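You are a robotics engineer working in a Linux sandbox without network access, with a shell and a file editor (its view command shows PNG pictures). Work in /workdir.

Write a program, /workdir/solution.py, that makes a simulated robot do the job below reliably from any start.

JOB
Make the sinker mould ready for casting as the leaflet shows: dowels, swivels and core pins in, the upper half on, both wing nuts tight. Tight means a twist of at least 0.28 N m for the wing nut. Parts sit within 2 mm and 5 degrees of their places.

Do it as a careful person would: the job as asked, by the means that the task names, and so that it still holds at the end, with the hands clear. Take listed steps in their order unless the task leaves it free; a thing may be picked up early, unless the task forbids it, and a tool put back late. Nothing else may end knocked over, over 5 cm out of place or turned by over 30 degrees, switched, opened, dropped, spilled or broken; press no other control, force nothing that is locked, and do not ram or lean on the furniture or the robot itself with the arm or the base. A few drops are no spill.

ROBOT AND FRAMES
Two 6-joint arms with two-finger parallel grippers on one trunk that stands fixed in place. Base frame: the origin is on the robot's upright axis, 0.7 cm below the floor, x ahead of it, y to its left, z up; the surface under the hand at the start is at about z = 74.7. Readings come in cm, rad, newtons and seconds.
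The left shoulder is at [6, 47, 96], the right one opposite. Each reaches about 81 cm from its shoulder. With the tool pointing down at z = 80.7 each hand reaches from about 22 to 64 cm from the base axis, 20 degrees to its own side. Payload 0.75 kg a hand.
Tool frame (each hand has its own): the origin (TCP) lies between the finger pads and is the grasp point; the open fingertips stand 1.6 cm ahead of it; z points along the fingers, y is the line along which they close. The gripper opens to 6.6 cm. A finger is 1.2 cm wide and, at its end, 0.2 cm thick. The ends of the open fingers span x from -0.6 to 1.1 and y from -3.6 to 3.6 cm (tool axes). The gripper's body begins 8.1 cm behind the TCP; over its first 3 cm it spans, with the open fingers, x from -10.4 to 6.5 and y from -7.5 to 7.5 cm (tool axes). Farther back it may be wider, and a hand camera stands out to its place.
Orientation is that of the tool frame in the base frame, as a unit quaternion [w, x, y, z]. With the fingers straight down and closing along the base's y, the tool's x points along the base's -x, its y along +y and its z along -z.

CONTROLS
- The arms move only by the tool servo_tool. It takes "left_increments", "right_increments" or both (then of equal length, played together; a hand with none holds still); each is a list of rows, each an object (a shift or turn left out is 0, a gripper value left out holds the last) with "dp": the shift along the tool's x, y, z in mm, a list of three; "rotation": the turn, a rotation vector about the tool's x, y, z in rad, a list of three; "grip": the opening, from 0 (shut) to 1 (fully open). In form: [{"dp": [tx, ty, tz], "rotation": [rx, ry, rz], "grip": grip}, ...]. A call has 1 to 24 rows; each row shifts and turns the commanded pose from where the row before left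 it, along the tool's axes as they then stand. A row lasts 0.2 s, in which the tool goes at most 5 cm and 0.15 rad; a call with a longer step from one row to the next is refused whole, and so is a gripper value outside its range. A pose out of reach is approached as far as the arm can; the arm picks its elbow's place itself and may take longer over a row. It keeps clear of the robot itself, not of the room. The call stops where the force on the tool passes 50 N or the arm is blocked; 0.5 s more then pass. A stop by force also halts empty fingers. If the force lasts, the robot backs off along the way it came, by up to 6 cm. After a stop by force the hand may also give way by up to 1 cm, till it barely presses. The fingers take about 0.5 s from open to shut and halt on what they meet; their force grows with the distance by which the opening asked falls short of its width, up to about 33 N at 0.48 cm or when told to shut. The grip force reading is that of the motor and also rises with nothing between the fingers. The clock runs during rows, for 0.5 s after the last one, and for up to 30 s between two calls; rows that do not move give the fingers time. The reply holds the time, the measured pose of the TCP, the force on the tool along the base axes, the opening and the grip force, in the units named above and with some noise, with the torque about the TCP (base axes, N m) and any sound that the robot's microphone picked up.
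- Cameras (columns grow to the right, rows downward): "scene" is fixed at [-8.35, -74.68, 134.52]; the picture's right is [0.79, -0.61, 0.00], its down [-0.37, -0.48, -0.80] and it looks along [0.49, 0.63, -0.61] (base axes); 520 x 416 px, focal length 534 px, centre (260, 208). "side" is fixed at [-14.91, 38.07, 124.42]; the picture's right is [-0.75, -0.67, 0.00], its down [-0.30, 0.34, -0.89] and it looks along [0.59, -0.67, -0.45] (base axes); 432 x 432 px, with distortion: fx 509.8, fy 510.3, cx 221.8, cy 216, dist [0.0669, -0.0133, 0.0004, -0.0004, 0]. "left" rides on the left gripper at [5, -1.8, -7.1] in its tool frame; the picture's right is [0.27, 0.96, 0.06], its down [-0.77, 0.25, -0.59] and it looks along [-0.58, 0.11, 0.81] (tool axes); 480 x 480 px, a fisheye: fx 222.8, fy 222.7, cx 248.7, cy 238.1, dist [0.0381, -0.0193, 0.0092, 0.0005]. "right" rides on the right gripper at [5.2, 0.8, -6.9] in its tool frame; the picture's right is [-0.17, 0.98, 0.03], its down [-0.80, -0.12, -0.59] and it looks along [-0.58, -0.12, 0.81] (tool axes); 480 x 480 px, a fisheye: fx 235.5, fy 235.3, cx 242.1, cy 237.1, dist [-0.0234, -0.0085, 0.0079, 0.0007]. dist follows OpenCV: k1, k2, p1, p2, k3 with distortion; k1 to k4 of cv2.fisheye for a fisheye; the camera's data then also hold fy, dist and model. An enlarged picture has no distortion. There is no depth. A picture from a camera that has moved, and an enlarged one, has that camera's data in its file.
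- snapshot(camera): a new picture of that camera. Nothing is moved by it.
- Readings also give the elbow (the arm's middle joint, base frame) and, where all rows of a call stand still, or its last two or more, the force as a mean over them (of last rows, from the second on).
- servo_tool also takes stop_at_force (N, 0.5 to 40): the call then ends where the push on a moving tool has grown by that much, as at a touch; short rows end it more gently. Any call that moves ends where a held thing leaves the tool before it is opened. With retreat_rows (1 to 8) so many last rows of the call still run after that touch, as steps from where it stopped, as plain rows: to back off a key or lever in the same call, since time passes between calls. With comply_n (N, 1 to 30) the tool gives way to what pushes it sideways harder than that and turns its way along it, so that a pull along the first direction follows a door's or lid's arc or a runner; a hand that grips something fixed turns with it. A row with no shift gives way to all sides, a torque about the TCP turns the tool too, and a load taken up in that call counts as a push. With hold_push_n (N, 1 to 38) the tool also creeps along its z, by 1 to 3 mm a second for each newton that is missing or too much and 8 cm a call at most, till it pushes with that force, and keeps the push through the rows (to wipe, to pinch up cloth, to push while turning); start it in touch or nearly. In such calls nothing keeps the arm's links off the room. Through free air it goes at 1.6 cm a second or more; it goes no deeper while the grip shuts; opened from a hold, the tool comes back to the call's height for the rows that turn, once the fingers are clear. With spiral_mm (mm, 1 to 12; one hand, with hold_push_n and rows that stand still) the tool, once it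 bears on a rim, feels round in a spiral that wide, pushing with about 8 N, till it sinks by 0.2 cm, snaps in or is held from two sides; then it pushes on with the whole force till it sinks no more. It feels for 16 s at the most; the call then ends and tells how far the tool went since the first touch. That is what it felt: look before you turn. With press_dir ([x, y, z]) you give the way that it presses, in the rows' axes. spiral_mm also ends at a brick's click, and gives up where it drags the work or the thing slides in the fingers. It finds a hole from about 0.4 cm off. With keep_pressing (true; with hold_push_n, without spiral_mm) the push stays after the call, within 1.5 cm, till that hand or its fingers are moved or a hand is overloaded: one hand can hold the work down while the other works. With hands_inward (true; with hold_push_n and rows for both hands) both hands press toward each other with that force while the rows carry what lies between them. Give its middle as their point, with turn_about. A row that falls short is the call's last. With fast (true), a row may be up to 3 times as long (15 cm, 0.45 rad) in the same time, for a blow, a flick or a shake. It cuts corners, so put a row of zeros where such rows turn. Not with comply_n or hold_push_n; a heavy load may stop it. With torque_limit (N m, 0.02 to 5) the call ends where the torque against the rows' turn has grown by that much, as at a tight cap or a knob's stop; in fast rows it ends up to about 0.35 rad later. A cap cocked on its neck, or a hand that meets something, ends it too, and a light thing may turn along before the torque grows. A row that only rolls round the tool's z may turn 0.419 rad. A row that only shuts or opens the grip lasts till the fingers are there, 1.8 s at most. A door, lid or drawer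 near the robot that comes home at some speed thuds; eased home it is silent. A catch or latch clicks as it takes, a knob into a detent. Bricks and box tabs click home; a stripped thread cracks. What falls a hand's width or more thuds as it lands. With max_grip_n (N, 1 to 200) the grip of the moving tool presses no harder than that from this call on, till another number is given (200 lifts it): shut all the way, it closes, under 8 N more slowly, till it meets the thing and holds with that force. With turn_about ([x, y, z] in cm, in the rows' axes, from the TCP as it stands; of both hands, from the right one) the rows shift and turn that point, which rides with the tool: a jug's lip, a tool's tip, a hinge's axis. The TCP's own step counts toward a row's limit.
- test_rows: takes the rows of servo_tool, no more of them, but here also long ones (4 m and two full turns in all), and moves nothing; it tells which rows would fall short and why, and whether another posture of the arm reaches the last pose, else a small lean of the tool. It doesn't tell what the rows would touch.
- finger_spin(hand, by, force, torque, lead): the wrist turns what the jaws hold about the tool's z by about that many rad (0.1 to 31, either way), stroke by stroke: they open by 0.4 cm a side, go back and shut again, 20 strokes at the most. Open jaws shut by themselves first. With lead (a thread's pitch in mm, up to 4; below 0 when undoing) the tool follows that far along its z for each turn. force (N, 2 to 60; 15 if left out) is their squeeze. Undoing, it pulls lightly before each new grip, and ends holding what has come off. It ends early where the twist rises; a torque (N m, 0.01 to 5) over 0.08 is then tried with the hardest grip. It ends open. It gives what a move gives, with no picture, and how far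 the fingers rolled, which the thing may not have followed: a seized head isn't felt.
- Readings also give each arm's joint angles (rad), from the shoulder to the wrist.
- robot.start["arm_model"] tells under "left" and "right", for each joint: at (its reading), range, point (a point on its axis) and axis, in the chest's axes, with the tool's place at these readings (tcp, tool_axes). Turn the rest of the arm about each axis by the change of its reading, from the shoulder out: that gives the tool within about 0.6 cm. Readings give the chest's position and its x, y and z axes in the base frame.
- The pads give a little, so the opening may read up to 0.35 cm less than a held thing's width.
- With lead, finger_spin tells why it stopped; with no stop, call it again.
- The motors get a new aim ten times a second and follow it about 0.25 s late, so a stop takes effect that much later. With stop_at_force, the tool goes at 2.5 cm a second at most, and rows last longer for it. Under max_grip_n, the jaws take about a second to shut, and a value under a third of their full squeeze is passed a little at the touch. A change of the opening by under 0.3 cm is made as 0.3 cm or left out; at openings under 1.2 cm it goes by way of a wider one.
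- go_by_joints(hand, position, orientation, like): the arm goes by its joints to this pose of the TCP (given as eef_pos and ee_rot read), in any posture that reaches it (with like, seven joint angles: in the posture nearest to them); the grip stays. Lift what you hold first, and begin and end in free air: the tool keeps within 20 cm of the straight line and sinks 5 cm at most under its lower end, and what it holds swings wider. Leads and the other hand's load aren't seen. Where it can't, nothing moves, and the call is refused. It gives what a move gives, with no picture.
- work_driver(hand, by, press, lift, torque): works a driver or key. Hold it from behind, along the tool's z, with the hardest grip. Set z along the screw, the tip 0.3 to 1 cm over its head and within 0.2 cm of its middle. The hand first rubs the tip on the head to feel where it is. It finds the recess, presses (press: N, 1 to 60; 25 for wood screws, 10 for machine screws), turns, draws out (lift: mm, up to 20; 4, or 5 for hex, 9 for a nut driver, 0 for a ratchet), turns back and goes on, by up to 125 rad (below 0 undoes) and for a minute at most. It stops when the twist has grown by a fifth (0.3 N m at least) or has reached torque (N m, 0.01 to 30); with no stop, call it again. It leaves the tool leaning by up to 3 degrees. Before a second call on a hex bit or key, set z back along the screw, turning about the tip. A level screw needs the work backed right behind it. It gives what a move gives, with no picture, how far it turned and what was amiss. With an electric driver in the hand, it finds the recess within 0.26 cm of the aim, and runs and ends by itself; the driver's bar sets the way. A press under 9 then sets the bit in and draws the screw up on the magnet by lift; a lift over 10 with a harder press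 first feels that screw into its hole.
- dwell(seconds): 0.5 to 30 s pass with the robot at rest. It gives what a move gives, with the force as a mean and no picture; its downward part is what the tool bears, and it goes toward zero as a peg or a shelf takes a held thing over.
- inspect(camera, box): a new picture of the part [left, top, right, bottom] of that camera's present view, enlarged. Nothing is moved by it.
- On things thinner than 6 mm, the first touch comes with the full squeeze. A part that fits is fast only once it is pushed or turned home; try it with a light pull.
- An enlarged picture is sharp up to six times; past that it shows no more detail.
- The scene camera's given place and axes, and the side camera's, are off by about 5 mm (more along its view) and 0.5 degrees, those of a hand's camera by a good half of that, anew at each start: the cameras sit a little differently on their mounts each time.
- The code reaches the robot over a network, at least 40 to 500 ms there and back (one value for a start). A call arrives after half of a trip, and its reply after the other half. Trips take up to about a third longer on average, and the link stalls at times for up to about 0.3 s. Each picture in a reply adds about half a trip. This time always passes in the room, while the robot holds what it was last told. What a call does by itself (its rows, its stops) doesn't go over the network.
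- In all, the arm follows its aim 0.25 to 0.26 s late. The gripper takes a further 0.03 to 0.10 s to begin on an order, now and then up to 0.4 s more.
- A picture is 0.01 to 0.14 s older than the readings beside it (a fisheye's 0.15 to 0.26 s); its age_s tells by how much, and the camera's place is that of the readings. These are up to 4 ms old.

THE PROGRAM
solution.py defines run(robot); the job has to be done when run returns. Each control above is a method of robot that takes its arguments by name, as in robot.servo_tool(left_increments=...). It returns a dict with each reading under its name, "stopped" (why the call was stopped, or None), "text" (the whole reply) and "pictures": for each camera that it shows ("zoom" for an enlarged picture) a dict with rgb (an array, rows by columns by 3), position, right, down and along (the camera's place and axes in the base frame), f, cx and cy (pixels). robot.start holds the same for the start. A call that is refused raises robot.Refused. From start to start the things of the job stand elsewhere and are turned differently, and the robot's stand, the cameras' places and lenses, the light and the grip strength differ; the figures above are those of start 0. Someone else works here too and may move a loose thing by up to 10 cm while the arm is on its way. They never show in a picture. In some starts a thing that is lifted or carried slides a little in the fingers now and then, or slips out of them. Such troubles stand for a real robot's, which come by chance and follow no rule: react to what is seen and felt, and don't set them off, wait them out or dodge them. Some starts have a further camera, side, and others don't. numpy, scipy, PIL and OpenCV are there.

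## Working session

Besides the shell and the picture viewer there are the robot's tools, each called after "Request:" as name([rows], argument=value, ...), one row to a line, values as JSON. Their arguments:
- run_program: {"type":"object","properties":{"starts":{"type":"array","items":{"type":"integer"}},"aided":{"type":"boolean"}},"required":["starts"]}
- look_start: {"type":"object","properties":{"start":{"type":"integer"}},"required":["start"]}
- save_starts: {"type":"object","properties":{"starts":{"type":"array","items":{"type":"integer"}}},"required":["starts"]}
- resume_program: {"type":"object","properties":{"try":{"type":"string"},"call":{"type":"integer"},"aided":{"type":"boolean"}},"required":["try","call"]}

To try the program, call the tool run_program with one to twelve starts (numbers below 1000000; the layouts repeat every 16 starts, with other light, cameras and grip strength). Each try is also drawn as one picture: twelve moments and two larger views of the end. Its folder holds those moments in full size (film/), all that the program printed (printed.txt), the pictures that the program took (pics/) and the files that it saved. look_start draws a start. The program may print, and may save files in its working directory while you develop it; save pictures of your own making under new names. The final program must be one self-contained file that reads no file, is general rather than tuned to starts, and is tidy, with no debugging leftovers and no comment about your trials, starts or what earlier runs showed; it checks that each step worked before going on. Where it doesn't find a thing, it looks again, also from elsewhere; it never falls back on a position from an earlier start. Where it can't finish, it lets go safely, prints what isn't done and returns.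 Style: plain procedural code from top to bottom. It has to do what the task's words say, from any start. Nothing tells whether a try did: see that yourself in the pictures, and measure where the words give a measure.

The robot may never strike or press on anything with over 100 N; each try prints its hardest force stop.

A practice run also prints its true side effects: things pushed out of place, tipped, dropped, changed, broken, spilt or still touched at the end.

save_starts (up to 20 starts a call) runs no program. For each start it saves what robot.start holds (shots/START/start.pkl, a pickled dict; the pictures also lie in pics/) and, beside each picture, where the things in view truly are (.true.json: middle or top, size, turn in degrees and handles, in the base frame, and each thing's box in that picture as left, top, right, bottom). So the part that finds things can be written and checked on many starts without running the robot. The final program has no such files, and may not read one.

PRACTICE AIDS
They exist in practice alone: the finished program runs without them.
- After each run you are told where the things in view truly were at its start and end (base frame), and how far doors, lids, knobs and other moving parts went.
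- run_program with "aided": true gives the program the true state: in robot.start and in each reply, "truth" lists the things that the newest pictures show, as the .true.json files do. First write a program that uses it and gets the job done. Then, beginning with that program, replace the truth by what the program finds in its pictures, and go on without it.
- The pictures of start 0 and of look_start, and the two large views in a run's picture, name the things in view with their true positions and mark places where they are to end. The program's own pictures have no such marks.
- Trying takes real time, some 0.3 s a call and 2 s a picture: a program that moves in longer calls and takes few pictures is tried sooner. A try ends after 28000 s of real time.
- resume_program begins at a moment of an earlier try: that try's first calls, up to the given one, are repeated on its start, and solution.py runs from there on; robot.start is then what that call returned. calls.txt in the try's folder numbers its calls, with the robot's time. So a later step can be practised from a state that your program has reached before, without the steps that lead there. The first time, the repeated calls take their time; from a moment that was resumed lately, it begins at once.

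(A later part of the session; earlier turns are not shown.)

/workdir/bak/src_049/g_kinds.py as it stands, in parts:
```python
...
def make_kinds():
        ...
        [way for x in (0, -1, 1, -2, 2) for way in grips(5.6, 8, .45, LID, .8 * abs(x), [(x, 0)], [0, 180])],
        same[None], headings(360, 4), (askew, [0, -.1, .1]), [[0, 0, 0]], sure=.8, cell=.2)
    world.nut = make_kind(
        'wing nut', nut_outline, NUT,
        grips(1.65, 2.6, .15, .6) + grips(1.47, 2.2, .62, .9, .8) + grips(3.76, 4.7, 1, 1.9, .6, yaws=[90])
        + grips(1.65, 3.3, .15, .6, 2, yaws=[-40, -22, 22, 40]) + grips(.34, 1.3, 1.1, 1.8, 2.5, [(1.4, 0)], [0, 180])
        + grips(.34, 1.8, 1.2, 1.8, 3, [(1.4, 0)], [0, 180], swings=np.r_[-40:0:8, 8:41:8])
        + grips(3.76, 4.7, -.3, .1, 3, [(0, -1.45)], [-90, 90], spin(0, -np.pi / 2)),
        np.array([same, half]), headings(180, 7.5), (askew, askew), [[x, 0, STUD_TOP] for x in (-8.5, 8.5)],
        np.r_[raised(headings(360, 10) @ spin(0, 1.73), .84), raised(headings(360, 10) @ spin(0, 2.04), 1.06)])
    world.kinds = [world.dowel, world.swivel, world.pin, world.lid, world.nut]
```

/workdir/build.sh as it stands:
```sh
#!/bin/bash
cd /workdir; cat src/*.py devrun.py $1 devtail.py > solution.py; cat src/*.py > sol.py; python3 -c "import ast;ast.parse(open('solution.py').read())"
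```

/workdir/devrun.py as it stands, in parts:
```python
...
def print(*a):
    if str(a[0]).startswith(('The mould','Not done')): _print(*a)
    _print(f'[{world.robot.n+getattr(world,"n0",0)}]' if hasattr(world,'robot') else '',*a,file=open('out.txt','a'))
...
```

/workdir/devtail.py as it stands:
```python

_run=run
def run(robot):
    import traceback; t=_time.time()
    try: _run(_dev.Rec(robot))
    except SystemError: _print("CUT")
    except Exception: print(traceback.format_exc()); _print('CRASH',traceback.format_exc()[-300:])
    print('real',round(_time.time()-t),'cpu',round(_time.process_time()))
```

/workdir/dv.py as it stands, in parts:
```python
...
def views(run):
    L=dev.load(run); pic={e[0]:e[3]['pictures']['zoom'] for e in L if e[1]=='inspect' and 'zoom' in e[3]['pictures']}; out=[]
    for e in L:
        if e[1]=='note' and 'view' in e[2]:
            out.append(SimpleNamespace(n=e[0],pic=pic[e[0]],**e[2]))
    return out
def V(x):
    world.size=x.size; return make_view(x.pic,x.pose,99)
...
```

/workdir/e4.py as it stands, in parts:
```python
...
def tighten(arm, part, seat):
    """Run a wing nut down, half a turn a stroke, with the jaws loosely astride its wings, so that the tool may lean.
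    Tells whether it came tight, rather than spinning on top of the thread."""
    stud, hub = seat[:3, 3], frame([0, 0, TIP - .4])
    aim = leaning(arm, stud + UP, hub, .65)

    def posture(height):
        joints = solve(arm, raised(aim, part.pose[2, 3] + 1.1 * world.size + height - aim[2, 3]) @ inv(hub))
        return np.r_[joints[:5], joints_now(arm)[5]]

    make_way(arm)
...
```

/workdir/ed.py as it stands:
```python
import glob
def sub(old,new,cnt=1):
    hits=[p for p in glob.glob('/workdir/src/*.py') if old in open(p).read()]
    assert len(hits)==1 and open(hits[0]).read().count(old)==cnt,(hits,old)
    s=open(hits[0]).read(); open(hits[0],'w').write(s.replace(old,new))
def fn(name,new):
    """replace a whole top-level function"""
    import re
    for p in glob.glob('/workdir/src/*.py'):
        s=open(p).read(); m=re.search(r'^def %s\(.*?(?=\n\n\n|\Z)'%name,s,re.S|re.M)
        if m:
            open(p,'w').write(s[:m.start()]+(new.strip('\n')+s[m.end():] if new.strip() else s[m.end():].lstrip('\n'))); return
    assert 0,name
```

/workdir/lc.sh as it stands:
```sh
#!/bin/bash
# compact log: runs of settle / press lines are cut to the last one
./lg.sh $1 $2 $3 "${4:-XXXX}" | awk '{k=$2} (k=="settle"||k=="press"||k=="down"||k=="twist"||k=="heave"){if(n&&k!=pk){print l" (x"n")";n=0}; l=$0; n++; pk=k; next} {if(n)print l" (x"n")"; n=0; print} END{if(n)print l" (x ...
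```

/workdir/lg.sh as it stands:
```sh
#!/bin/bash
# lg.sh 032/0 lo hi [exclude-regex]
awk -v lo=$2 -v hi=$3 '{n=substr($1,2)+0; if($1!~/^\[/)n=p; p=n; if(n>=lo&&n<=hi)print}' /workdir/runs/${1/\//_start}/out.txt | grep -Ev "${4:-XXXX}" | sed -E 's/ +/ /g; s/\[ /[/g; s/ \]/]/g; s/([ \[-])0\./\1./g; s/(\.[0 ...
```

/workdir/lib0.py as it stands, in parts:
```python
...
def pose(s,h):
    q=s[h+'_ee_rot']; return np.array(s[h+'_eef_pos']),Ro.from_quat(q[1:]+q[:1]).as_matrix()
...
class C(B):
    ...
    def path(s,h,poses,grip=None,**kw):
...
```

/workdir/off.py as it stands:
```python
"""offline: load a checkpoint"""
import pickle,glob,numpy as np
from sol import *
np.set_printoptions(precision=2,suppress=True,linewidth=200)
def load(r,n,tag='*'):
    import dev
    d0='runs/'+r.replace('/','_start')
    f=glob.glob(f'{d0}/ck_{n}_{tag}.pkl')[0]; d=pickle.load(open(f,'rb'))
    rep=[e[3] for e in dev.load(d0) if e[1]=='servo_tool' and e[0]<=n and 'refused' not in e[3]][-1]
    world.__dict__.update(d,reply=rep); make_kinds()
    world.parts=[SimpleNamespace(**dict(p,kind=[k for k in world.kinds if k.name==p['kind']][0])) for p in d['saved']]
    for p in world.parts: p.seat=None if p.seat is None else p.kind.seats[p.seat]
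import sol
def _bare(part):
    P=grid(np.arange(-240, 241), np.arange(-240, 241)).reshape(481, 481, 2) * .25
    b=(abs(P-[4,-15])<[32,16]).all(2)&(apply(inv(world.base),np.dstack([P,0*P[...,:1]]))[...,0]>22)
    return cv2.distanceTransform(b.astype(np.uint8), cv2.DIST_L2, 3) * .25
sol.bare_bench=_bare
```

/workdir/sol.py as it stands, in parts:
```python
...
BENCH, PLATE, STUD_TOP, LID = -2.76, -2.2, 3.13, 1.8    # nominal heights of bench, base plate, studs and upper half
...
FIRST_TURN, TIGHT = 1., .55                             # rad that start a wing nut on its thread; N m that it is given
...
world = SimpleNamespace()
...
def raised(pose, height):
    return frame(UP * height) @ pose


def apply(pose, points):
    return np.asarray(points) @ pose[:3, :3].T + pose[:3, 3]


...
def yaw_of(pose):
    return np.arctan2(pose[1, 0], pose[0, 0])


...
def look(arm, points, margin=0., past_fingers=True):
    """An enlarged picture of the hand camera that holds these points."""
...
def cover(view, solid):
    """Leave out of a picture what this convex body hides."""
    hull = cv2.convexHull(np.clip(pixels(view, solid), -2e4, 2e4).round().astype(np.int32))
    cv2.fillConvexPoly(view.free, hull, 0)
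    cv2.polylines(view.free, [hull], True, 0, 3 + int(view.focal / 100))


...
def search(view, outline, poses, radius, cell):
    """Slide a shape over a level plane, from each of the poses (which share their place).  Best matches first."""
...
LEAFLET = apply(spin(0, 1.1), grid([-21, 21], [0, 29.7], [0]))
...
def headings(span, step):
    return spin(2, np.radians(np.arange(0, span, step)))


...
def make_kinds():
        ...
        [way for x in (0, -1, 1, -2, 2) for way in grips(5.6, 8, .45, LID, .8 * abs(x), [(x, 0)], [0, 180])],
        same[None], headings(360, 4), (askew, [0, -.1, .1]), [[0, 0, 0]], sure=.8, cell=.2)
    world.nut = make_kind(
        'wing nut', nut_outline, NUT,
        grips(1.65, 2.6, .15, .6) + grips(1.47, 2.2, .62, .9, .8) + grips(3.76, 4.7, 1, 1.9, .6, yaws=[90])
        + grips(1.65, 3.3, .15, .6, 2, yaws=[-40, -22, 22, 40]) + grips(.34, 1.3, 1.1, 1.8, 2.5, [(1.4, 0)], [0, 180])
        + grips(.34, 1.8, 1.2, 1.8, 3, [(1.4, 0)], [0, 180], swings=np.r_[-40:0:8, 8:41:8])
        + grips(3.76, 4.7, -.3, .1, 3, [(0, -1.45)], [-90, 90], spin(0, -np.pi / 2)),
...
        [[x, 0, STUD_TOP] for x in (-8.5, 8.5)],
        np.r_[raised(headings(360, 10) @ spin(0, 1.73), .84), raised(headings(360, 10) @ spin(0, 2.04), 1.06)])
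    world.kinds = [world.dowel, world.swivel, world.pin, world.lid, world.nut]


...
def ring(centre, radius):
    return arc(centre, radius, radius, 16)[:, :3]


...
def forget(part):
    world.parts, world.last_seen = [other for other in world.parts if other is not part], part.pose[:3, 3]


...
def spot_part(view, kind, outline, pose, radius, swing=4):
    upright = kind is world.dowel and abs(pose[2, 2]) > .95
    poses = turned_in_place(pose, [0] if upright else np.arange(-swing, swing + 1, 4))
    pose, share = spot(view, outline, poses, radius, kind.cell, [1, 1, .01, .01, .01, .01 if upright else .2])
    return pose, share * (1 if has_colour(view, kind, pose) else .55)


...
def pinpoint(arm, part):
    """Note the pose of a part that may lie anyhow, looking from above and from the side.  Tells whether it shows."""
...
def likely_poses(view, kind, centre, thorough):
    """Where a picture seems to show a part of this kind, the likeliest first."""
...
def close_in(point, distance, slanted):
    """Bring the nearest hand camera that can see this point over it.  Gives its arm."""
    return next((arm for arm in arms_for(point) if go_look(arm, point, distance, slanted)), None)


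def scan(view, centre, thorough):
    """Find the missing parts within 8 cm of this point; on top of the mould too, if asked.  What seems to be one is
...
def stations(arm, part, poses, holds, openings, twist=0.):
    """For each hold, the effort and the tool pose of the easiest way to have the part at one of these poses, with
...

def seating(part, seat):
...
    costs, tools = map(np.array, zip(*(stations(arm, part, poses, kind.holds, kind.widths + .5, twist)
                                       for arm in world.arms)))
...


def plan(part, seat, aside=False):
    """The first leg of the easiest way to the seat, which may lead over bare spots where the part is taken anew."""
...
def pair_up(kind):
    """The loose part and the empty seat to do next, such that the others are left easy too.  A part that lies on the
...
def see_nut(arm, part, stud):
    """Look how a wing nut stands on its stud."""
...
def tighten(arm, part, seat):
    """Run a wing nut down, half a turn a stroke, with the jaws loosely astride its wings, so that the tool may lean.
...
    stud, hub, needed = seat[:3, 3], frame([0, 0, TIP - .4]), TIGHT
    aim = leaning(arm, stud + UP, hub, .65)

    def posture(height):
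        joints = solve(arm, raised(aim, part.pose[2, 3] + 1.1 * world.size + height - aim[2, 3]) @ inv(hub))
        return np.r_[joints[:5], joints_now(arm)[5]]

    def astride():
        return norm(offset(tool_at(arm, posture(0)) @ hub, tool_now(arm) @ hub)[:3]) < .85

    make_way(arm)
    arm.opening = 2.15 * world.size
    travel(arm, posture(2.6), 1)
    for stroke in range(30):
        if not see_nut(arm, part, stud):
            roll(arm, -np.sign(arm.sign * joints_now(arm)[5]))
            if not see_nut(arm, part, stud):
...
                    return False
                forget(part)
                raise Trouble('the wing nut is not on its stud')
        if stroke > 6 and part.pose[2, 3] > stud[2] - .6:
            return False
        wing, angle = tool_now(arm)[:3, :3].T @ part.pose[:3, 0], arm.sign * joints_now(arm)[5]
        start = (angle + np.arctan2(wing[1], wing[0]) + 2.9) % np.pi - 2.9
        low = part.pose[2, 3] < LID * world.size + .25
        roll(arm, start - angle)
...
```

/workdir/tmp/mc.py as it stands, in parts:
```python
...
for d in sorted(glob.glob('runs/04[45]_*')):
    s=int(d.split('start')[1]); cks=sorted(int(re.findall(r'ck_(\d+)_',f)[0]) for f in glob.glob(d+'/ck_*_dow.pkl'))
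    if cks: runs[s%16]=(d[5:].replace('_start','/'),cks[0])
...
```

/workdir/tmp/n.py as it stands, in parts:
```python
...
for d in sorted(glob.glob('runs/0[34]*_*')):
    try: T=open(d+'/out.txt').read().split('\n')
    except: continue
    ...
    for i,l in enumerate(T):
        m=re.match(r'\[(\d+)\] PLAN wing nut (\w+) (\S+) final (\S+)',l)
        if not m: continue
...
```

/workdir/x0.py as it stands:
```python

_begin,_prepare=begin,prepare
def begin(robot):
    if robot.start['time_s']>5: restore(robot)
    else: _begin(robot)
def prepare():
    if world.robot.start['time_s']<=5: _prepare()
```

```bash
cd /workdir && cp -r src bak/src_049 && cat > tmp/e.py <<'E'
import sys; sys.path.insert(0,'/workdir')
from ed import *
fn('seating', '''
def seating(part, seat):
    """Efforts and tool poses, by arm and grip, for having a part at its seat, which takes an exact grip.  A wing nut
    also takes a fairly upright tool."""
    kind, nut = part.kind, part.kind is world.nut
    poses, twist = (seat @ headings(180, 15), -FIRST_TURN) if nut else ([raised(seat, kind.drop)], 0.)
    costs, tools = map(np.array, zip(*(stations(arm, part, poses, kind.holds, kind.widths + .5, twist)
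                                       for arm in world.arms)))
    return costs + 4 * np.maximum(kind.costs - 1.7, 0) + 20 * nut * np.maximum(tools[..., 2, 2] + .9, 0), tools
''')
sub('''            if not see_nut(arm, part, stud):
                forget(part)
''','''            if not see_nut(arm, part, stud):
                if pinpoint(arm, part) and part.pose[2, 2] < .97:
                    return False
                forget(part)
''')
sub('''Tells whether it came tight, rather than spinning on top of the thread."""''','''Tells whether it came tight, rather than spinning or lying askew on top of the thread."""''')
sub('''        np.array([same, half]), headings(180, 7.5), (askew, askew), [[x, 0, STUD_TOP] for x in (-8.5, 8.5)],
''','''        np.array([same, half]), headings(180, 7.5), (askew, askew + [-.6, .6, -1, 1]),
        [[x, 0, STUD_TOP] for x in (-8.5, 8.5)],
''')
E
python3 tmp/e.py && ./build.sh x0.py && cat > tmp/p.py <<'E'
import sys; sys.path.insert(0,'/workdir')
from off import *
import glob,re,time
for d in sorted(glob.glob('runs/048_*')):
    T=open(d+'/out.txt').read().split('\n')
    for l in T:
        m=re.match(r'\[(\d+)\] PLAN wing nut',l)
        if m:
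            n=int(m[1])
            cks=[int(re.search(r'ck_(\d+)_',f)[1]) for f in glob.glob(d+'/ck_*_win.pkl')]
            cks=[c for c in cks if n-20<=c<=n]
            if not cks: continue
            load(d[5:].replace('_start','/'),max(cks),'win')
            print(d,l)
            try:
                leg=plan(*pair_up(world.nut)); print('    tilt',np.degrees(np.arcsin(leg.end[2,0])).round())
            except Trouble as e: print(e)
E
timeout 550 python3 tmp/p.py
```

```text
runs/048_start104 [539] PLAN wing nut right 0.13 final 1.58 [ 0.58  0.79  1.45  0.3   0.71 -0.93] [ 0.65  0.92  0.98  0.18  1.01 -0.62] [8.1 0. ]
PLAN wing nut right 0.13 final 1.58 [ 0.58  0.79  1.45  0.3   0.71 -0.93] [ 0.65  0.92  0.98  0.18  1.01 -0.62] [8.1 0. ]
    tilt -18.0
runs/048_start104 [666] PLAN wing nut right 1.43 relay 1.58 [ 0.71  0.77  1.46 -0.03  0.93 -0.19] [ 1.12  0.9   1.19 -0.03  1.07 -0.32] [  1.5 -23.8]
PLAN wing nut right 1.43 relay 1.58 [ 0.71  0.77  1.46 -0.03  0.93 -0.19] [ 1.12  0.9   1.19 -0.03  1.07 -0.32] [  1.5 -23.8]
    tilt -0.0
runs/048_start104 [682] PLAN wing nut left 0.13 final 1.58 [ 1.    0.72  1.6   0.45  0.59 -0.89] [ 0.7   0.92  0.97 -0.1   1.    0.74] [-8.1  0. ]
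PLAN wing nut left 0.13 final 1.58 [ 1.    0.72  1.6   0.45  0.59 -0.89] [ 0.7   0.92  0.97 -0.1   1.    0.74] [-8.1  0. ]
    tilt -18.0
runs/048_start108 [582] PLAN wing nut right 0.04 final 1.64 [ 1.09  0.78  1.44  0.06  0.69 -0.43] [ 0.63  0.85  1.08  0.07  1.   -0.6 ] [8.3 0. ]
PLAN wing nut right 0.04 final 1.64 [ 1.09  0.78  1.44  0.06  0.69 -0.43] [ 0.63  0.85  1.08  0.07  1.   -0.6 ] [8.3 0. ]
    tilt -12.0
runs/048_start108 [705] PLAN wing nut left 0.36 final 1.64 [ 0.55  0.79  1.52  0.71  0.84 -1.86] [ 0.8   0.97  0.92 -0.4   0.86  0.79] [-8.4 -0.2]
PLAN wing nut left 0.6 final 1.64 [ 0.88  1.    1.05 -0.36  1.35  2.22] [ 0.78  1.04  0.74 -0.28  1.02  0.68] [-8.4 -0.1]
    tilt -24.0
runs/048_start35 [681] PLAN wing nut left 0.24 final 1.62 [ 1.03  0.97  1.08 -0.25  0.73  0.68] [ 0.68  0.94  0.94 -0.25  0.93  0.72] [-8.4 -0.1]
PLAN wing nut left 0.24 final 1.62 [ 1.03  0.97  1.08 -0.25  0.73  0.68] [ 0.68  0.94  0.94 -0.25  0.93  0.72] [-8.4 -0.1]
    tilt -24.0
runs/048_start35 [801] PLAN wing nut right 0.66 final 1.62 [ 0.77  0.68  1.66  0.12  0.47 -0.27] [ 0.65  1.05  0.7   0.16  1.1  -0.54] [ 8.4 -0. ]
PLAN wing nut right 0.66 final 1.62 [ 0.77  0.68  1.66  0.12  0.47 -0.27] [ 0.65  1.05  0.7   0.16  1.1  -0.54] [ 8.4 -0. ]
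    tilt -18.0
runs/048_start38 [504] PLAN wing nut right 0.0 final 1.71 [ 1.02  0.77  1.47  0.01  0.91 -0.25] [ 0.54  0.81  1.15  0.02  1.19 -0.74] [8.5 0. ]
PLAN wing nut right 0.0 final 1.71 [ 1.02  0.77  1.47  0.01  0.91 -0.25] [ 0.54  0.81  1.15  0.02  1.19 -0.74] [8.5 0. ]
    tilt -0.0
runs/048_start38 [613] PLAN wing nut right 0.63 final 1.71 [ 0.6   0.81  1.6   0.6   1.29 -2.52] [ 0.59  0.99  0.96  0.75  0.74 -1.13] [-8.4 -0. ]
PLAN wing nut right 1.76 final 1.71 [ 0.67  0.7   1.72  0.5   1.09 -2.43] [ 0.63  1.1   0.66  0.41  1.   -0.8 ] [-8.6 -0. ]
    tilt -30.0
runs/048_start39 [472] PLAN wing nut right 0.0 final 1.74 [ 0.8   0.83  1.34 -0.    1.01 -0.28] [ 0.37  0.5   1.74 -0.01  0.95 -0.96] [8.7 0. ]
PLAN wing nut right 0.0 final 1.74 [ 0.8   0.83  1.34 -0.    1.01 -0.28] [ 0.37  0.5   1.74 -0.01  0.95 -0.96] [8.7 0. ]
    tilt -0.0
runs/048_start39 [589] PLAN wing nut right 0.46 final 1.74 [ 0.35  1.09  0.93  0.71  0.98 -1.49] [ 0.72  0.6   1.7  -0.8   0.41  1.12] [-8.8 -0.3]
PLAN wing nut right 0.75 final 1.74 [ 0.41  1.14  0.75  0.41  1.11 -1.23] [ 0.52  0.69  1.43  0.42  0.8  -1.08] [-8.9 -0. ]
    tilt -24.0
runs/048_start41 [600] PLAN wing nut right 0.18 final 1.6 [ 0.65  0.9   1.25 -0.46  0.77  1.14] [ 0.86  0.89  1.05  0.34  0.93 -0.85] [ 8.3 -0. ]
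PLAN wing nut right 0.18 final 1.6 [ 0.65  0.9   1.25 -0.46  0.77  1.14] [ 0.86  0.89  1.05  0.34  0.93 -0.85] [ 8.3 -0. ]
    tilt -24.0
runs/048_start41 [718] PLAN wing nut left 0.74 final 3.64 [1.15 1.   0.97 0.27 1.2  1.33] [0.63 0.55 1.64 0.23 1.08 0.78] [-8.2  0.5]
PLAN wing nut left 0.74 final 3.64 [1.15 1.   0.97 0.27 1.2  1.33] [0.63 0.55 1.64 0.23 1.08 0.78] [-8.2  0.5]
    tilt 12.0
runs/048_start41 [724] PLAN wing nut left 0.75 final 3.64 [1.2  1.01 0.94 0.14 1.23 1.11] [0.67 0.51 1.7  0.15 0.99 0.86] [-8.2  0.4]
PLAN wing nut left 0.75 final 3.64 [1.2  1.01 0.94 0.14 1.23 1.11] [0.67 0.51 1.7  0.15 0.99 0.86] [-8.2  0.4]
    tilt 6.0
runs/048_start42 [510] PLAN wing nut left 0.05 final 1.52 [ 0.81  0.64  1.75 -0.17  0.58  0.54] [ 0.72  0.9   1.02 -0.13  1.06  0.6 ] [-7.9  0.1]
PLAN wing nut left 0.05 final 1.52 [ 0.81  0.64  1.75 -0.17  0.58  0.54] [ 0.72  0.9   1.02 -0.13  1.06  0.6 ] [-7.9  0.1]
    tilt -12.0
runs/048_start42 [617] PLAN wing nut right 0.1 final 1.52 [ 0.88  0.68  1.71 -0.15  0.42  0.23] [ 0.73  0.88  1.07  0.18  0.93 -0.77] [7.8 0. ]
PLAN wing nut right 0.1 final 1.52 [ 0.88  0.68  1.71 -0.15  0.42  0.23] [ 0.73  0.88  1.07  0.18  0.93 -0.77] [7.8 0. ]
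    tilt -18.0
runs/048_start46 [612] PLAN wing nut right 0.05 final 1.78 [ 0.68  0.69  1.66  0.01  0.58 -0.06] [ 0.65  0.87  1.04  0.13  1.05 -0.69] [9.1 0. ]
PLAN wing nut right 0.05 final 1.78 [ 0.68  0.69  1.66  0.01  0.58 -0.06] [ 0.65  0.87  1.04  0.13  1.05 -0.69] [9.1 0. ]
    tilt -12.0
runs/048_start46 [728] PLAN wing nut left 0.08 final 1.78 [ 1.    1.01  0.99 -0.08  0.9   0.3 ] [ 0.75  0.88  1.02 -0.11  1.02  0.52] [-9.1  0.1]
PLAN wing nut left 0.08 final 1.78 [ 1.    1.01  0.99 -0.08  0.9   0.3 ] [ 0.75  0.88  1.02 -0.11  1.02  0.52] [-9.1  0.1]
    tilt -12.0
runs/048_start47 [518] PLAN wing nut left 0.07 final 1.69 [0.57 1.   0.97 0.18 1.08 2.11] [0.64 0.66 1.42 0.17 0.95 2.2 ] [-9.2 -0.1]
PLAN wing nut left 0.07 final 1.69 [0.57 1.   0.97 0.18 1.08 2.11] [0.64 0.66 1.42 0.17 0.95 2.2 ] [-9.2 -0.1]
    tilt 12.0
runs/048_start47 [665] PLAN wing nut right 5.24 relay 0.35 [ 0.66  1.06  0.92  0.66  0.98 -1.51] [ 0.92  0.73  1.62  0.92  0.68 -1.81] [  7.1 -14. ]
PLAN wing nut right 5.24 relay 0.35 [ 0.66  1.06  0.92  0.66  0.98 -1.51] [ 0.92  0.73  1.62  0.92  0.68 -1.81] [  7.1 -14. ]
    tilt -36.0
runs/048_start47 [674] PLAN wing nut right 0.4 final 1.69 [ 0.67  1.04  1.    0.48  0.6  -0.88] [ 0.73  0.66  1.54  0.74  0.58 -1.33] [ 9. -0.]Traceback (most recent call last):
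  File "/workdir/tmp/p.py", line 16, in <module>
    leg=plan(*pair_up(world.nut)); print('    tilt',np.degrees(np.arcsin(leg.end[2,0])).round())
              ~~~~~~~^^^^^^^^^^^
  File "/workdir/sol.py", line 1292, in pair_up
    at_seats = [seating(parts[0], seat)[0] for seat in seats]
                        ~~~~~^^^
IndexError: list index out of range
```

Request:
resume_program(try="048_start39", call=589, aided=true)

```text
start 39: the program ran to its end; ended at 1590 s after 118 calls; force stops 0; side effects: none; picture: runs/050_start39/film.png
truly, at the start (base frame, cm): upper mould half middle [46.9, 3.9, 74.1], turned 94.0 degrees; black dowel pin middle [31.9, -35.3, 74.7], turned 159.0 degrees; black dowel pin middle [43.3, -26.1, 75.3], turned 73.0 degrees; brass swivel middle [30.0, -24.1, 73.6], turned -149.0 degrees; brass swivel middle [32.6, -3.3, 73.6], turned -69.0 degrees; brass swivel middle [38.5, -52.4, 73.6], turned 16.0 degrees; red core pin middle [35.1, -19.4, 73.8], turned 149.0 degrees; red core pin middle [30.6, -61.7, 73.8], turned 139.0 degrees; wing nut middle [40.4, -10.8, 74.2], turned 61.0 degrees; wing nut middle [59.3, -15.5, 74.2], turned 83.0 degrees; dowel block middle [45.3, -43.3, 73.8], turned -147.0 degrees; leaflet middle [74.7, -26.7, 86.4], turned -106.0 degrees; silver thumb nut middle [55.1, 34.0, 74.0], turned -162.0 degrees
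truly, at the end (base frame, cm): upper mould half middle [47.8, -23.2, 77.0], turned -105.0 degrees; black dowel pin middle [51.7, -16.3, 76.2], turned -169.0 degrees; brass swivel middle [45.8, -22.7, 76.1], turned -105.0 degrees; brass swivel middle [47.4, -16.8, 76.1], turned -105.0 degrees; brass swivel middle [44.2, -28.6, 76.1], turned 75.0 degrees; red core pin middle [46.8, -19.8, 76.0], turned -105.0 degrees; red core pin middle [45.2, -25.7, 76.0], turned -105.0 degrees; wing nut middle [45.4, -31.9, 79.0], turned -101.0 degrees; wing nut middle [50.1, -14.6, 79.0], turned -101.0 degrees; dowel block middle [45.3, -43.3, 73.8], turned -147.0 degrees; silver thumb nut middle [55.1, 34.0, 74.0], turned -162.0 degrees; red hook tin middle [18.6, -70.0, 74.0], turned -118.0 degrees; washer rest middle [64.9, 51.2, 73.8], turned -78.0 degrees; silver thumb nut middle [62.8, 31.3, 74.0], turned -79.0 degrees; blue jig pack middle [31.7, -79.5, 74.0], turned -28.0 degrees
The mould is ready for casting.
```

Request:
resume_program(try="048_start39", call=632, aided=true)

```text
start 39: the program ran to its end; ended at 1619 s after 90 calls; force stops 0; side effects: none; picture: runs/051_start39/film.png
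truly, at the start (base frame, cm): upper mould half middle [46.9, 3.9, 74.1], turned 94.0 degrees; black dowel pin middle [31.9, -35.3, 74.7], turned 159.0 degrees; black dowel pin middle [43.3, -26.1, 75.3], turned 73.0 degrees; brass swivel middle [30.0, -24.1, 73.6], turned -149.0 degrees; brass swivel middle [32.6, -3.3, 73.6], turned -69.0 degrees; brass swivel middle [38.5, -52.4, 73.6], turned 16.0 degrees; red core pin middle [35.1, -19.4, 73.8], turned 149.0 degrees; red core pin middle [30.6, -61.7, 73.8], turned 139.0 degrees; wing nut middle [40.4, -10.8, 74.2], turned 61.0 degrees; wing nut middle [59.3, -15.5, 74.2], turned 83.0 degrees; dowel block middle [45.3, -43.3, 73.8], turned -147.0 degrees; leaflet middle [74.7, -26.7, 86.4], turned -106.0 degrees; silver thumb nut middle [55.1, 34.0, 74.0], turned -162.0 degrees
truly, at the end (base frame, cm): upper mould half middle [47.8, -23.2, 77.0], turned -105.0 degrees; black dowel pin middle [51.7, -16.3, 76.2], turned -169.0 degrees; brass swivel middle [45.8, -22.7, 76.1], turned -105.0 degrees; brass swivel middle [47.4, -16.8, 76.1], turned -105.0 degrees; brass swivel middle [44.2, -28.6, 76.1], turned 75.0 degrees; red core pin middle [46.8, -19.8, 76.0], turned -105.0 degrees; red core pin middle [45.2, -25.7, 76.0], turned -105.0 degrees; wing nut middle [45.4, -31.9, 79.0], turned -101.0 degrees; wing nut middle [50.1, -14.6, 79.0], turned -160.0 degrees; dowel block middle [45.3, -43.3, 73.8], turned -147.0 degrees; silver thumb nut middle [55.1, 34.0, 74.0], turned -162.0 degrees; red hook tin middle [18.6, -70.0, 74.0], turned -118.0 degrees; washer rest middle [64.9, 51.2, 73.8], turned -78.0 degrees; silver thumb nut middle [62.8, 31.3, 74.0], turned -79.0 degrees; blue jig pack middle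 [31.7, -79.5, 74.0], turned -28.0 degrees
The mould is ready for casting.
```

```bash
cd /workdir && ./lc.sh 051/39 0 900 "convey|settle" | head -50
```

```text
[632] restored /workdir/runs/048_start39/ck_632_win.pkl .23
[634] nut [-.022 .011 2.699] 119 .88
[637] rolled -2.78 2.889 [.025 -.116 -.318] [.1 .8 -.1 .02 .01 .06] 2.26
[640] nut [-.069 -.004 2.638] 22 .84
[645] rolled -1.08 2.896 [.077 -.108 -.133] [.5 1.1 .6 -.06 .06 .03] 2.26
[648] nut [-.038 -.005 2.536] 21 .89
[652] rolled -1.07 2.899 [.064 -.043 -.234] [-1.8 -1.3 .4 .03 -.03 .] 2.24
[655] nut [-.028 .001 2.457] 20 .85
[659] rolled -1.05 2.892 [.185 -.075 -.289] [1.2 .5 1.7 -.09 .01 .04] 2.26
[662] nut [-.042 .005 2.367] 21 .9
[666] rolled -1.07 2.906 [.092 -.08 -.092] [. .9 .5 -.08 .07 .05] 2.26
[669] nut [-.034 .01 2.312] 21 .88
[674] rolled -1.06 2.896 [.11 -.09 -.12] [-.2 .1 .5 -.01 .01 .01] 2.26
[677] nut [-.067 -.003 2.276] 21 .86
[680] rolled -1.07 2.906 [.178 -.064 -.188] [-1.8 -1.9 .9 -.05 .02 .04] 2.26
[683] nut [-.04 .019 2.2] 21 .82
[687] rolled -1.06 2.889 [.099 -.078 -.155] [2.8 1. .4 -.05 .02 .07] 2.26
[690] nut [-.061 -.001 2.135] 22 .8
[696] rolled -1.08 2.887 [.002 -.133 -.233] [2.4 1. -.2 -.05 .04 .04] 2.26
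[699] nut [-.086 .012 2.094] 22 .82
[703] rolled -1.09 2.897 [-.057 -.251 -.554] [. 1.6 -.1 .05 -.08 .03] 2.23
[706] nut [-.062 -.02 1.996] 15 .76
[711] STOP torque grew by the amount asked
[711] rolled -.97 .791 [.264 .038 -.309] [1.6 1. .1 -.05 .06 .01] 2.24
[714] twist 1.155 [.268 -.003 -.31] [-1.3 -2.6 -.7 .04 -.23 .77] .77 2.42 (x3)
[715] back 1.141 [1. .8 . -.09 .01 .29] .29 2.38
[716] STOP held thing left the tool
[716] back 1.077 [-.2 . 1.2 -.01 -.08 -.01] -.01 2.29
[717] back .993 [.7 -.4 -.5 .01 -.04 .02] .02 2.3
[718] back .916 [-1.1 -.5 -.4 .03 -.12 -.01] -.01 2.3
[719] back .84 [-2.3 -2.1 .6 .04 -.06 .] -.0 2.3
[720] back .759 [-1.4 -1.7 -.6 .03 -.07 .] -.0 2.3
[721] The mould is ready for casting.
[722] real 126 cpu 5
```

Request:
resume_program(try="049_start39", call=661, aided=true)

```text
start 39: the program ran to its end; ended at 2019 s after 211 calls; force stops 0; side effects: none; picture: runs/052_start39/film.png
truly, at the start (base frame, cm): upper mould half middle [46.9, 3.9, 74.1], turned 94.0 degrees; black dowel pin middle [31.9, -35.3, 74.7], turned 159.0 degrees; black dowel pin middle [43.3, -26.1, 75.3], turned 73.0 degrees; brass swivel middle [30.0, -24.1, 73.6], turned -149.0 degrees; brass swivel middle [32.6, -3.3, 73.6], turned -69.0 degrees; brass swivel middle [38.5, -52.4, 73.6], turned 16.0 degrees; red core pin middle [35.1, -19.4, 73.8], turned 149.0 degrees; red core pin middle [30.6, -61.7, 73.8], turned 139.0 degrees; wing nut middle [40.4, -10.8, 74.2], turned 61.0 degrees; wing nut middle [59.3, -15.5, 74.2], turned 83.0 degrees; dowel block middle [45.3, -43.3, 73.8], turned -147.0 degrees; leaflet middle [74.7, -26.7, 86.4], turned -106.0 degrees; silver thumb nut middle [55.1, 34.0, 74.0], turned -162.0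 degrees
truly, at the end (base frame, cm): upper mould half middle [47.8, -23.2, 77.0], turned -105.0 degrees; brass swivel middle [45.8, -22.7, 76.1], turned -105.0 degrees; brass swivel middle [47.4, -16.8, 76.1], turned -105.0 degrees; brass swivel middle [44.2, -28.6, 76.1], turned 75.0 degrees; red core pin middle [46.8, -19.8, 76.0], turned -105.0 degrees; red core pin middle [45.2, -25.7, 76.0], turned -105.0 degrees; wing nut middle [45.4, -31.9, 79.0], turned -101.0 degrees; wing nut middle [51.5, -16.4, 79.0], turned -56.0 degrees; dowel block middle [45.3, -43.3, 73.8], turned -147.0 degrees; silver thumb nut middle [55.1, 34.0, 74.0], turned -162.0 degrees; red hook tin middle [18.6, -70.0, 74.0], turned -118.0 degrees; washer rest middle [64.9, 51.2, 73.8], turned -78.0 degrees; silver thumb nut middle [62.8, 31.3, 74.0], turned -79.0 degrees; blue jig pack middle [31.7, -79.5, 74.0], turned -28.0 degrees
truly, parts that move: white postal box inner wall turns from 90 (shut) to 0 (open) degrees: -0 at the start, -0 to -0 on the way, -0 at the end; white postal box left front ear turns from 90 (shut) to 0 (open) degrees: -0 at the start, -0 to -0 on the way, -0 at the end; white postal box front wall turns from 90 (shut) to 0 (open) degrees: -0 at the start, -0 to -0 on the way, -0 at the end
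Not done: no loose wing nut is to be seen
```

```bash
cd /workdir && ./lc.sh 052/39 0 900 "convey|settle" | head -60
```

```text
[661] restored /workdir/runs/049_start39/ck_661_win.pkl .12
[663] nut [. . 3.041] 0 .0
[665] nut [. . 3.041] 0 .0
[667] mould [-.024 .046 .041 -. .001 -.] .63
[667] pinpoint wing nut [-9.014 .027 3.041] [. . . . . .] .0 0 (T [51.5 -16.4 79.0] -56.0 0)
[667] Mishap: the wing nut is not on its stud
[683] candidate wing nut .48
[685] seen wing nut [-28.637 -24.366 -2.028] [. . . . -. -.07] .0
[687] pinpoint wing nut [-28.637 -24.366 -2.028] [. . . . . .] .0 0 (T [51.5 -16.4 79.0] -56.0 0)
[687] candidate wing nut .5
[689] seen wing nut [-28.66 -13.348 -2.028] [-.042 .108 -. -. .003 -.048] .13
[691] pinpoint wing nut [-28.618 -13.456 -2.028] [. . . . . .] .0 0 (T [51.5 -16.4 79.0] -56.0 0)
[691] candidate wing nut .52
[693] seen wing nut [-28.754 -18.928 -1.796] [. . . . -. -.07] .0
[695] pinpoint wing nut [-28.754 -18.928 -1.796] [. . . . . .] .0 0 (T [51.5 -16.4 79.0] -56.0 0)
[695] candidate wing nut .53
[697] seen wing nut [-28.616 -19.212 -2.028] [. . . . -. -.07] .0
[699] pinpoint wing nut [-28.616 -19.212 -2.028] [. . . . . .] .0 0 (T [51.5 -16.4 79.0] -56.0 0)
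[699] candidate wing nut .48
[701] seen wing nut [-28.725 -13.794 -1.796] [. . . -. -. -.07] .0
[703] pinpoint wing nut [-28.725 -13.794 -1.796] [. . . . . .] .0 0 (T [51.5 -16.4 79.0] -56.0 0)
[703] candidate wing nut .49
[705] seen wing nut [-28.719 -23.989 -1.796] [. . . . . -.07] .0
[707] pinpoint wing nut [-28.719 -23.989 -1.796] [. . . . . .] .0 0 (T [51.5 -16.4 79.0] -56.0 0)
[707] candidate wing nut .52
[709] seen wing nut [-28.631 -10.479 -2.028] [-.028 .686 -. -. .001 -.065] .17
[711] pinpoint wing nut [-28.603 -11.165 -2.028] [. . . . . .] .0 0 (T [51.5 -16.4 79.0] -56.0 0)
[733] candidate wing nut .55
[735] seen wing nut [-27.415 -28.491 -2.028] [.226 -.134 . -.001 . -.082] .18
[737] pinpoint wing nut [-27.641 -28.356 -2.028] [. . . . . .] .0 0 (T [51.5 -16.4 79.0] -56.0 0)
[737] candidate wing nut .51
[739] seen wing nut [-28.35 -28.454 -2.028] [-.224 -.467 . . .001 -.005] .26
[741] pinpoint wing nut [-28.127 -27.987 -2.028] [. . . . . .] .0 0 (T [51.5 -16.4 79.0] -56.0 0)
[741] candidate wing nut .63
[743] seen wing nut [-28.45 -37.433 -2.028] [-.471 .777 -. -. . -.072] .17
[745] pinpoint wing nut [-27.979 -38.21 -2.028] [. . . . . .] .0 0 (T [51.5 -16.4 79.0] -56.0 0)
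[745] candidate wing nut .56
[747] seen wing nut [-29.175 -27.631 -2.028] [. . . -. -. -.07] .0
[749] pinpoint wing nut [-29.175 -27.631 -2.028] [. . . . . .] .0 0 (T [51.5 -16.4 79.0] -56.0 0)
[749] candidate wing nut .49
[751] seen wing nut [-28.336 -26.582 -1.796] [. . . -. -. -.07] .0
[753] pinpoint wing nut [-28.336 -26.582 -1.796] [. . . . . .] .0 0 (T [51.5 -16.4 79.0] -56.0 0)
[753] candidate wing nut .53
[755] seen wing nut [-24.607 -36.417 -2.028] [. . . -. . -.07] .0
[757] pinpoint wing nut [-24.607 -36.417 -2.028] [. . . . . .] .0 0 (T [51.5 -16.4 79.0] -56.0 0)
[767] candidate wing nut .55
[769] seen wing nut [-36.23 -38.659 -2.028] [. . . -. -. -.07] .0
[771] pinpoint wing nut [-36.23 -38.659 -2.028] [. . . . . .] .0 0 (T [51.5 -16.4 79.0] -56.0 0)
[771] candidate wing nut .6
[773] seen wing nut [-39.765 -38.615 -1.796] [-.747 -.01 -. . -. .091] .22
[775] pinpoint wing nut [-39.019 -38.605 -1.796] [. . . . . .] .0 0 (T [51.5 -16.4 79.0] -56.0 0)
[791] candidate wing nut .5
[793] seen wing nut [-28.973 .36 -1.796] [-.1 .668 -. -. .002 -.117] .21
[795] pinpoint wing nut [-28.873 -.308 -1.796] [. . . . . .] .0 0 (T [51.5 -16.4 79.0] -56.0 0)
[795] candidate wing nut .48
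[797] seen wing nut [-28.959 -2.529 -2.028] [. . . . . -.07] .0
[799] pinpoint wing nut [-28.959 -2.529 -2.028] [. . . . . .] .0 0 (T [51.5 -16.4 79.0] -56.0 0)
[799] candidate wing nut .51
[801] seen wing nut [-28.914 -2.297 -1.796] [. . . . -. -.07] .0
[803] pinpoint wing nut [-28.914 -2.297 -1.796] [. . . . . .] .0 0 (T [51.5 -16.4 79.0] -56.0 0)
```

```bash
cd /workdir && cat show.py | head -30; python3 show.py 052/39:661-682 4 400
```

```text
"""show.py run sel cols size [callers] : montage of looks with fitted outlines; sel = lo-hi or a,b,c ; several 'run:sel' joined by +"""
from dv import *
def pics(run,sel,only=None):
    run=glob.glob('runs/'+run)[0]
    L=dev.load(run); fits={}
    for e in L:
        if e[1]=='note' and 'fit' in e[2]: fits.setdefault(e[2]['fit'],[]).append(e[2])
    ims=[]; first=open(run+"/out.txt").readline(); n0=int(first[1:first.index("]")]) if "restored" in first else 0
    ok=lambda n:any(int(s.split('-')[0])<=n<=int(s.split('-')[-1]) for s in sel.split(','))
    for x in views(run):
        if x.by!='side_view' and ok(x.n+n0) and (not only or x.by in only):
            v=V(x); f=sorted(fits.get(x.n,[]),key=lambda f:-f['share'])[:2 if x.by=='scan' else 1]
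            ims.append(draw(v,[(getattr(sol,g['outline']),g['pose']) for g in f if g['share']>0],text=f"{run.split('start')[1]}:{x.n+n0} {x.hand[0]} {x.by} "+' '.join('%.2f'%g['share'] for g in f)))
    return ims
if __name__=='__main__':
    a=sys.argv; ims=sum((pics(s.split(':')[0].replace('/','_start'),s.split(':')[1],a[4:]) for s in a[1].split('+')),[])
    print(len(ims)); mont(ims[:30],'tmp/a.png',int(a[2]),int(a[3]))
8
```

View /workdir/tmp/a.png

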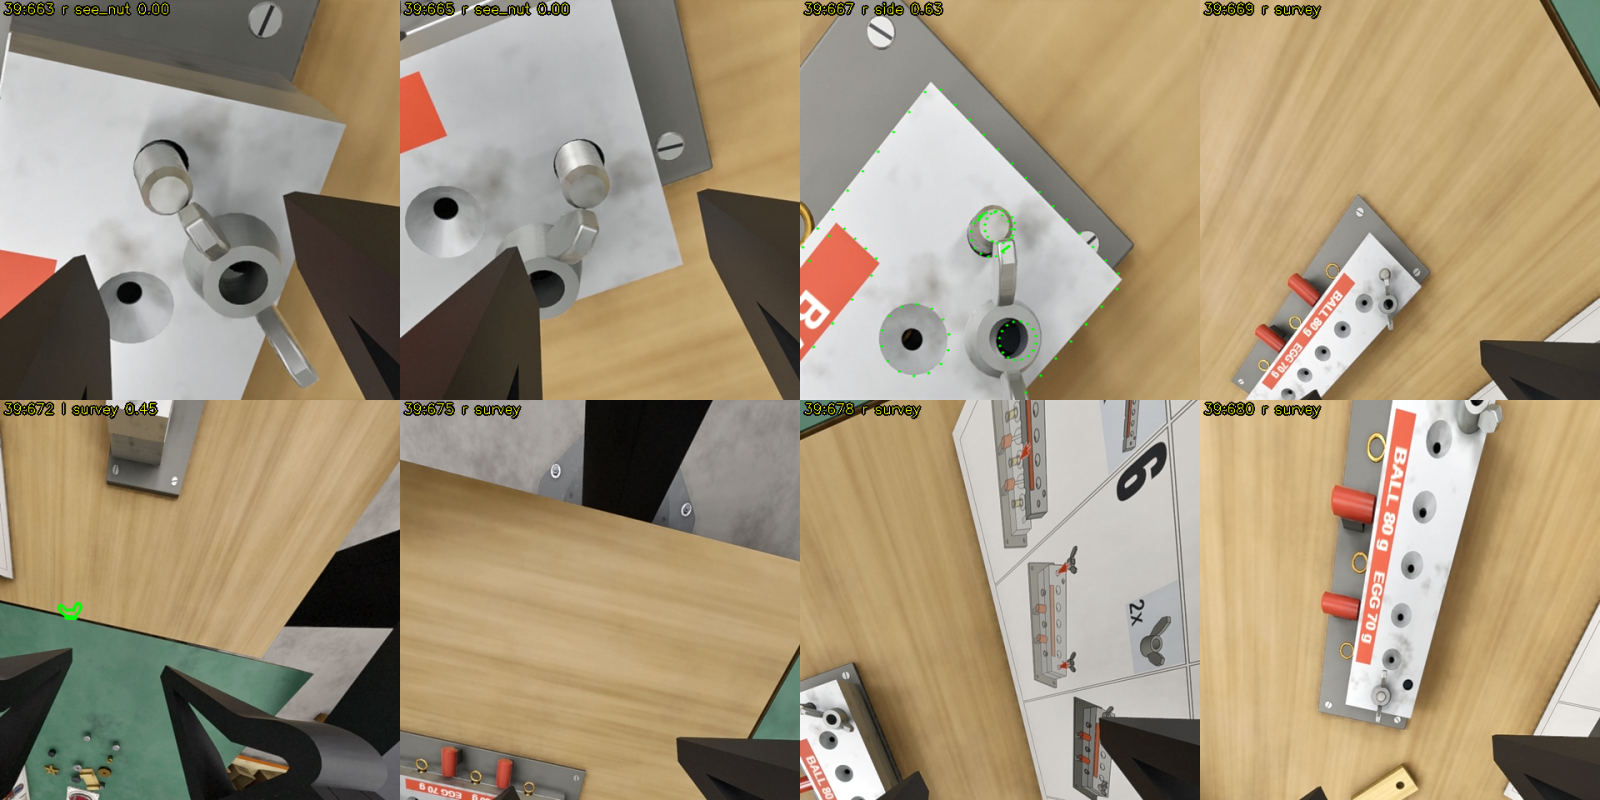

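```bash
cd /workdir && grep -n "hide_known" src/* && cat > tmp/e.py <<'E'
import sys; sys.path.insert(0,'/workdir')
from ed import *
fn('hide_known', '''
def hide_known(view):
    """Leave the leaflet and the known parts out of a picture; not the closed mould, on which a part may lie."""
    for pose in world.leaflet:
        cover(view, apply(pose, LEAFLET))
    for part in world.parts:
        for solid in part.kind.solids if part.seat is None or part.kind is not world.lid else []:
            cover(view, apply(part.pose, solid))
''')
E
python3 tmp/e.py && ./build.sh x0.py && cat > tmp/q.py <<'E'
import sys; sys.path.insert(0,'/workdir')
from dv import *
from off import load
import time
for run,ck,lo,hi,n0 in (('052_start39',('049/39',661),669,669,661),('049_start39',('049/39',661),666,669,589),('048_start39',('048/39',632),636,640,0)):
  for x in views('runs/'+run):
    if lo<=x.n+n0<=hi and x.by=='survey':
        load(*ck,'win'); world.parts=[p for p in world.parts if p.seat is not None]
        v=V(x); hide_known(v); t=time.time()
        G=likely_poses(v,world.nut,np.array([-9.,0,BENCH*world.size]),True)
        print(run,x.n+n0,len(G),time.time()-t)
        for g in G:
            p,s=spot_part(v,world.nut,nut_outline,g,.5)
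            if s>.4: print(p[:3,3],p[2,2].round(2),np.degrees(yaw_of(p)).round(),round(s,2))
E
python3 tmp/q.py
```

```text
src/h_survey.py:23:def hide_known(view, but=None):
src/h_survey.py:135:        hide_known(view)
src/h_survey.py:148:                    hide_known(view)
052_start39 669 5 1.3419437408447266
[-7.6   1.88  1.9 ] 1.0 50.0 0.79
[-10.65   1.72  -1.44] -0.16 86.0 0.45
[-7.6   1.88  1.9 ] 1.0 50.0 0.78
049_start39 667 7 1.3173770904541016
[-8.64  0.43  1.9 ] 1.0 42.0 0.52
[-8.61  0.46  1.9 ] 1.0 42.0 0.52
[-8.64  0.42  1.9 ] 1.0 65.0 0.46
[-8.44  2.95  2.79] -0.16 0.0 0.41
[-4.66 -1.18  2.79] -0.16 176.0 0.58
[-8.63  0.42  1.9 ] 1.0 65.0 0.47
048_start39 638 4 0.91986083984375
[-10.7    0.51  -1.44] -0.16 95.0 0.4
```

```bash
cd /workdir && cat x0.py; echo ----; cat devtail.py; echo ----; cat devrun.py | head -70
```

```text
_begin,_prepare=begin,prepare
def begin(robot):
    if robot.start['time_s']>5: restore(robot)
    else: _begin(robot)
def prepare():
    if world.robot.start['time_s']<=5: _prepare()
----

_run=run
def run(robot):
    import traceback; t=_time.time()
    try: _run(_dev.Rec(robot))
    except SystemError: _print("CUT")
    except Exception: print(traceback.format_exc()); _print('CRASH',traceback.format_exc()[-300:])
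    print('real',round(_time.time()-t),'cpu',round(_time.process_time()))
----

# ---- development wrapper
import sys as _sys; _sys.path.insert(0,'/workdir')
import dev as _dev, pickle as _pk, time as _time
np.set_printoptions(precision=3,suppress=True,linewidth=200)
cv2.setNumThreads(1)
_look=look
def look(arm,points,margin=0.,past_fingers=True):
    v=_look(arm,points,margin,past_fingers); v.n=world.robot.n; t=world.robot.last.get('truth'); v.truth=t.get('things') if isinstance(t,dict) else t
    world.robot.note(view=v.n,pose=v.pose,size=world.size,hand=arm.hand,tool=tool_now(arm),gap=gap_now(arm),dist=norm(np.mean(points,0)-v.pose[:3,3]),base=arm.base,by=_sys._getframe(1).f_code.co_name,tag=getattr(world,'tag',None))
    return v
def state():
    d={k:v for k,v in world.__dict__.items() if k not in ('robot','reply','kinds','dowel','swivel','pin','lid','nut','parts')}
    d['saved']=[dict(p.__dict__,kind=p.kind.name,seat=None if p.seat is None else [s is p.seat for s in p.kind.seats].index(True)) for p in world.parts]
    d['arms']=[SimpleNamespace(**dict(a.__dict__,held=None if a.held is None else [p is a.held for p in world.parts].index(True))) for a in world.arms]
    d['n0']=world.robot.n+getattr(world,"n0",0); d['mark']=world.reply['time_s'],world.reply['left_eef_pos'],world.reply['right_eef_pos']
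    return d
def checkpoint(name):
    _pk.dump(state(),open(f'ck_{world.robot.n+getattr(world,"n0",0)}_{name}.pkl','wb'))
def true_frame():
    A,B=[inv(a.base) for a in world.arms]
    return frame((A[:3,3]+B[:3,3])/2,UP*np.mean([yaw_of(inv(a.base)) for a in world.arms]))
def truth0():
    import lib0,json,glob
    i=world.layout if hasattr(world,"layout") else lib0.which(world.robot); seen={}
    for f in glob.glob(f'/workdir/shots/{i}/pics/*.true.json'):
        for t in json.load(open(f))['things']: seen[t['name'],tuple(t['centre'])]=t
    W=true_frame(); W[2,3]=min(t['foot_top_z'][0] for t in seen.values())+2.8*world.size
    return [(t['name'],inv(W)@frame(t['centre'],UP*np.radians(t['yaw']))) for t in seen.values()]
_print=print
def print(*a):
    if str(a[0]).startswith(('The mould','Not done')): _print(*a)
    _print(f'[{world.robot.n+getattr(world,"n0",0)}]' if hasattr(world,'robot') else '',*a,file=open('out.txt','a'))
def restore(robot,run=None):
    import glob
    best=[]
    for f in glob.glob('/workdir/runs/%s*/ck_*.pkl'%(run or '')):
        d=_pk.load(open(f,'rb'))
        if 'mark' in d: best.append((abs(np.subtract(d['mark'][1:],[robot.start['left_eef_pos'],robot.start['right_eef_pos']])).max()+.02*abs(d['mark'][0]-robot.start['time_s']),f,d))
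    e,f,d=min(best,key=lambda b:b[0]); assert e<.6,(e,f)
    world.__dict__.update(d,robot=robot,reply=robot.start); world.layout=int(f.split('_start')[1].split('/')[0])%16; print('restored',f,round(e,2))
    make_kinds(); world.parts=[SimpleNamespace(**dict(p,kind=[k for k in world.kinds if k.name==p['kind']][0])) for p in d['saved']]
    for p in world.parts: p.seat=None if p.seat is None else p.kind.seats[p.seat]
    for a in world.arms: a.held=None if a.held is None else world.parts[a.held]
_fit=fit
def fit(views,outline,*a,**k):
    r=_fit(views,outline,*a,**k)
    if _sys._getframe(1).f_code.co_name not in ('spot','<listcomp>'): world.robot.note(fit=views[-1].n,outline=outline.__name__,pose=r[0],share=r[1])
    return r
_spot=spot
def spot(view,outline,*a,**k):
    r=_spot(view,outline,*a,**k); world.robot.note(fit=view.n,outline=outline.__name__,pose=r[0],share=r[1]); return r
def F(arm): return np.r_[world.reply[arm.hand+'_wrist_force'],world.reply[arm.hand+'_moment']]
def tau(arm):
    J=jacobian(arm,np.eye(4)); J[:3]/=100; R=arm.base[:3,:3]; f=F(arm); return J.T@np.r_[R@f[:3],R@f[3:]]
def rep(arm,t):
    T=tool_now(arm); print(t,'r %.1f z %.2f'%(norm((T[:3,3]-apply(arm.base,arm.shoulder))[:2]),T[2,3]),joints_now(arm),'aim-q',((arm.aim-joints_now(arm))*1000).round(),'tau',tau(arm).round(2),F(arm)[:3],gap_now(arm))
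def tru(part,pose,view):
    t=getattr(view,'truth',None)
    if not t: return ''
    key={'upper half':'upper mould'}.get(part.kind.name,part.kind.name+(' pin' if part.kind.name=='dowel' else ''))
    p=apply(true_frame(),pose[:3,3]); c=[x for x in t if key in x['name']]
    if not c: return ''
    x=min(c,key=lambda x:norm(np.subtract(x['centre'],p))); return 'T',x['centre'],x['yaw'],x.get('tilt')
```

```bash
cd /workdir && cat x0.py > x10.py && cat >> x10.py <<'E'
_fill=fill
def fill(kind):
    global missing
    _fill(kind)
    if kind is world.nut:
        missing=lambda k:int(k is world.nut)
        for slanted in (0,.5):
            for c in ([-6,0],[6,0],[0,-6]):
                centre=np.r_[c,BENCH*world.size]
                arm=close_in(centre,28,slanted); n=len(world.parts)
                scan(look(arm,ring(centre,14)),centre,True)
                print('FALSE',[p.pose[:3,3] for p in world.parts[n:]]); del world.parts[n:]
E
./build.sh x10.py
```

```text
(no output)
```

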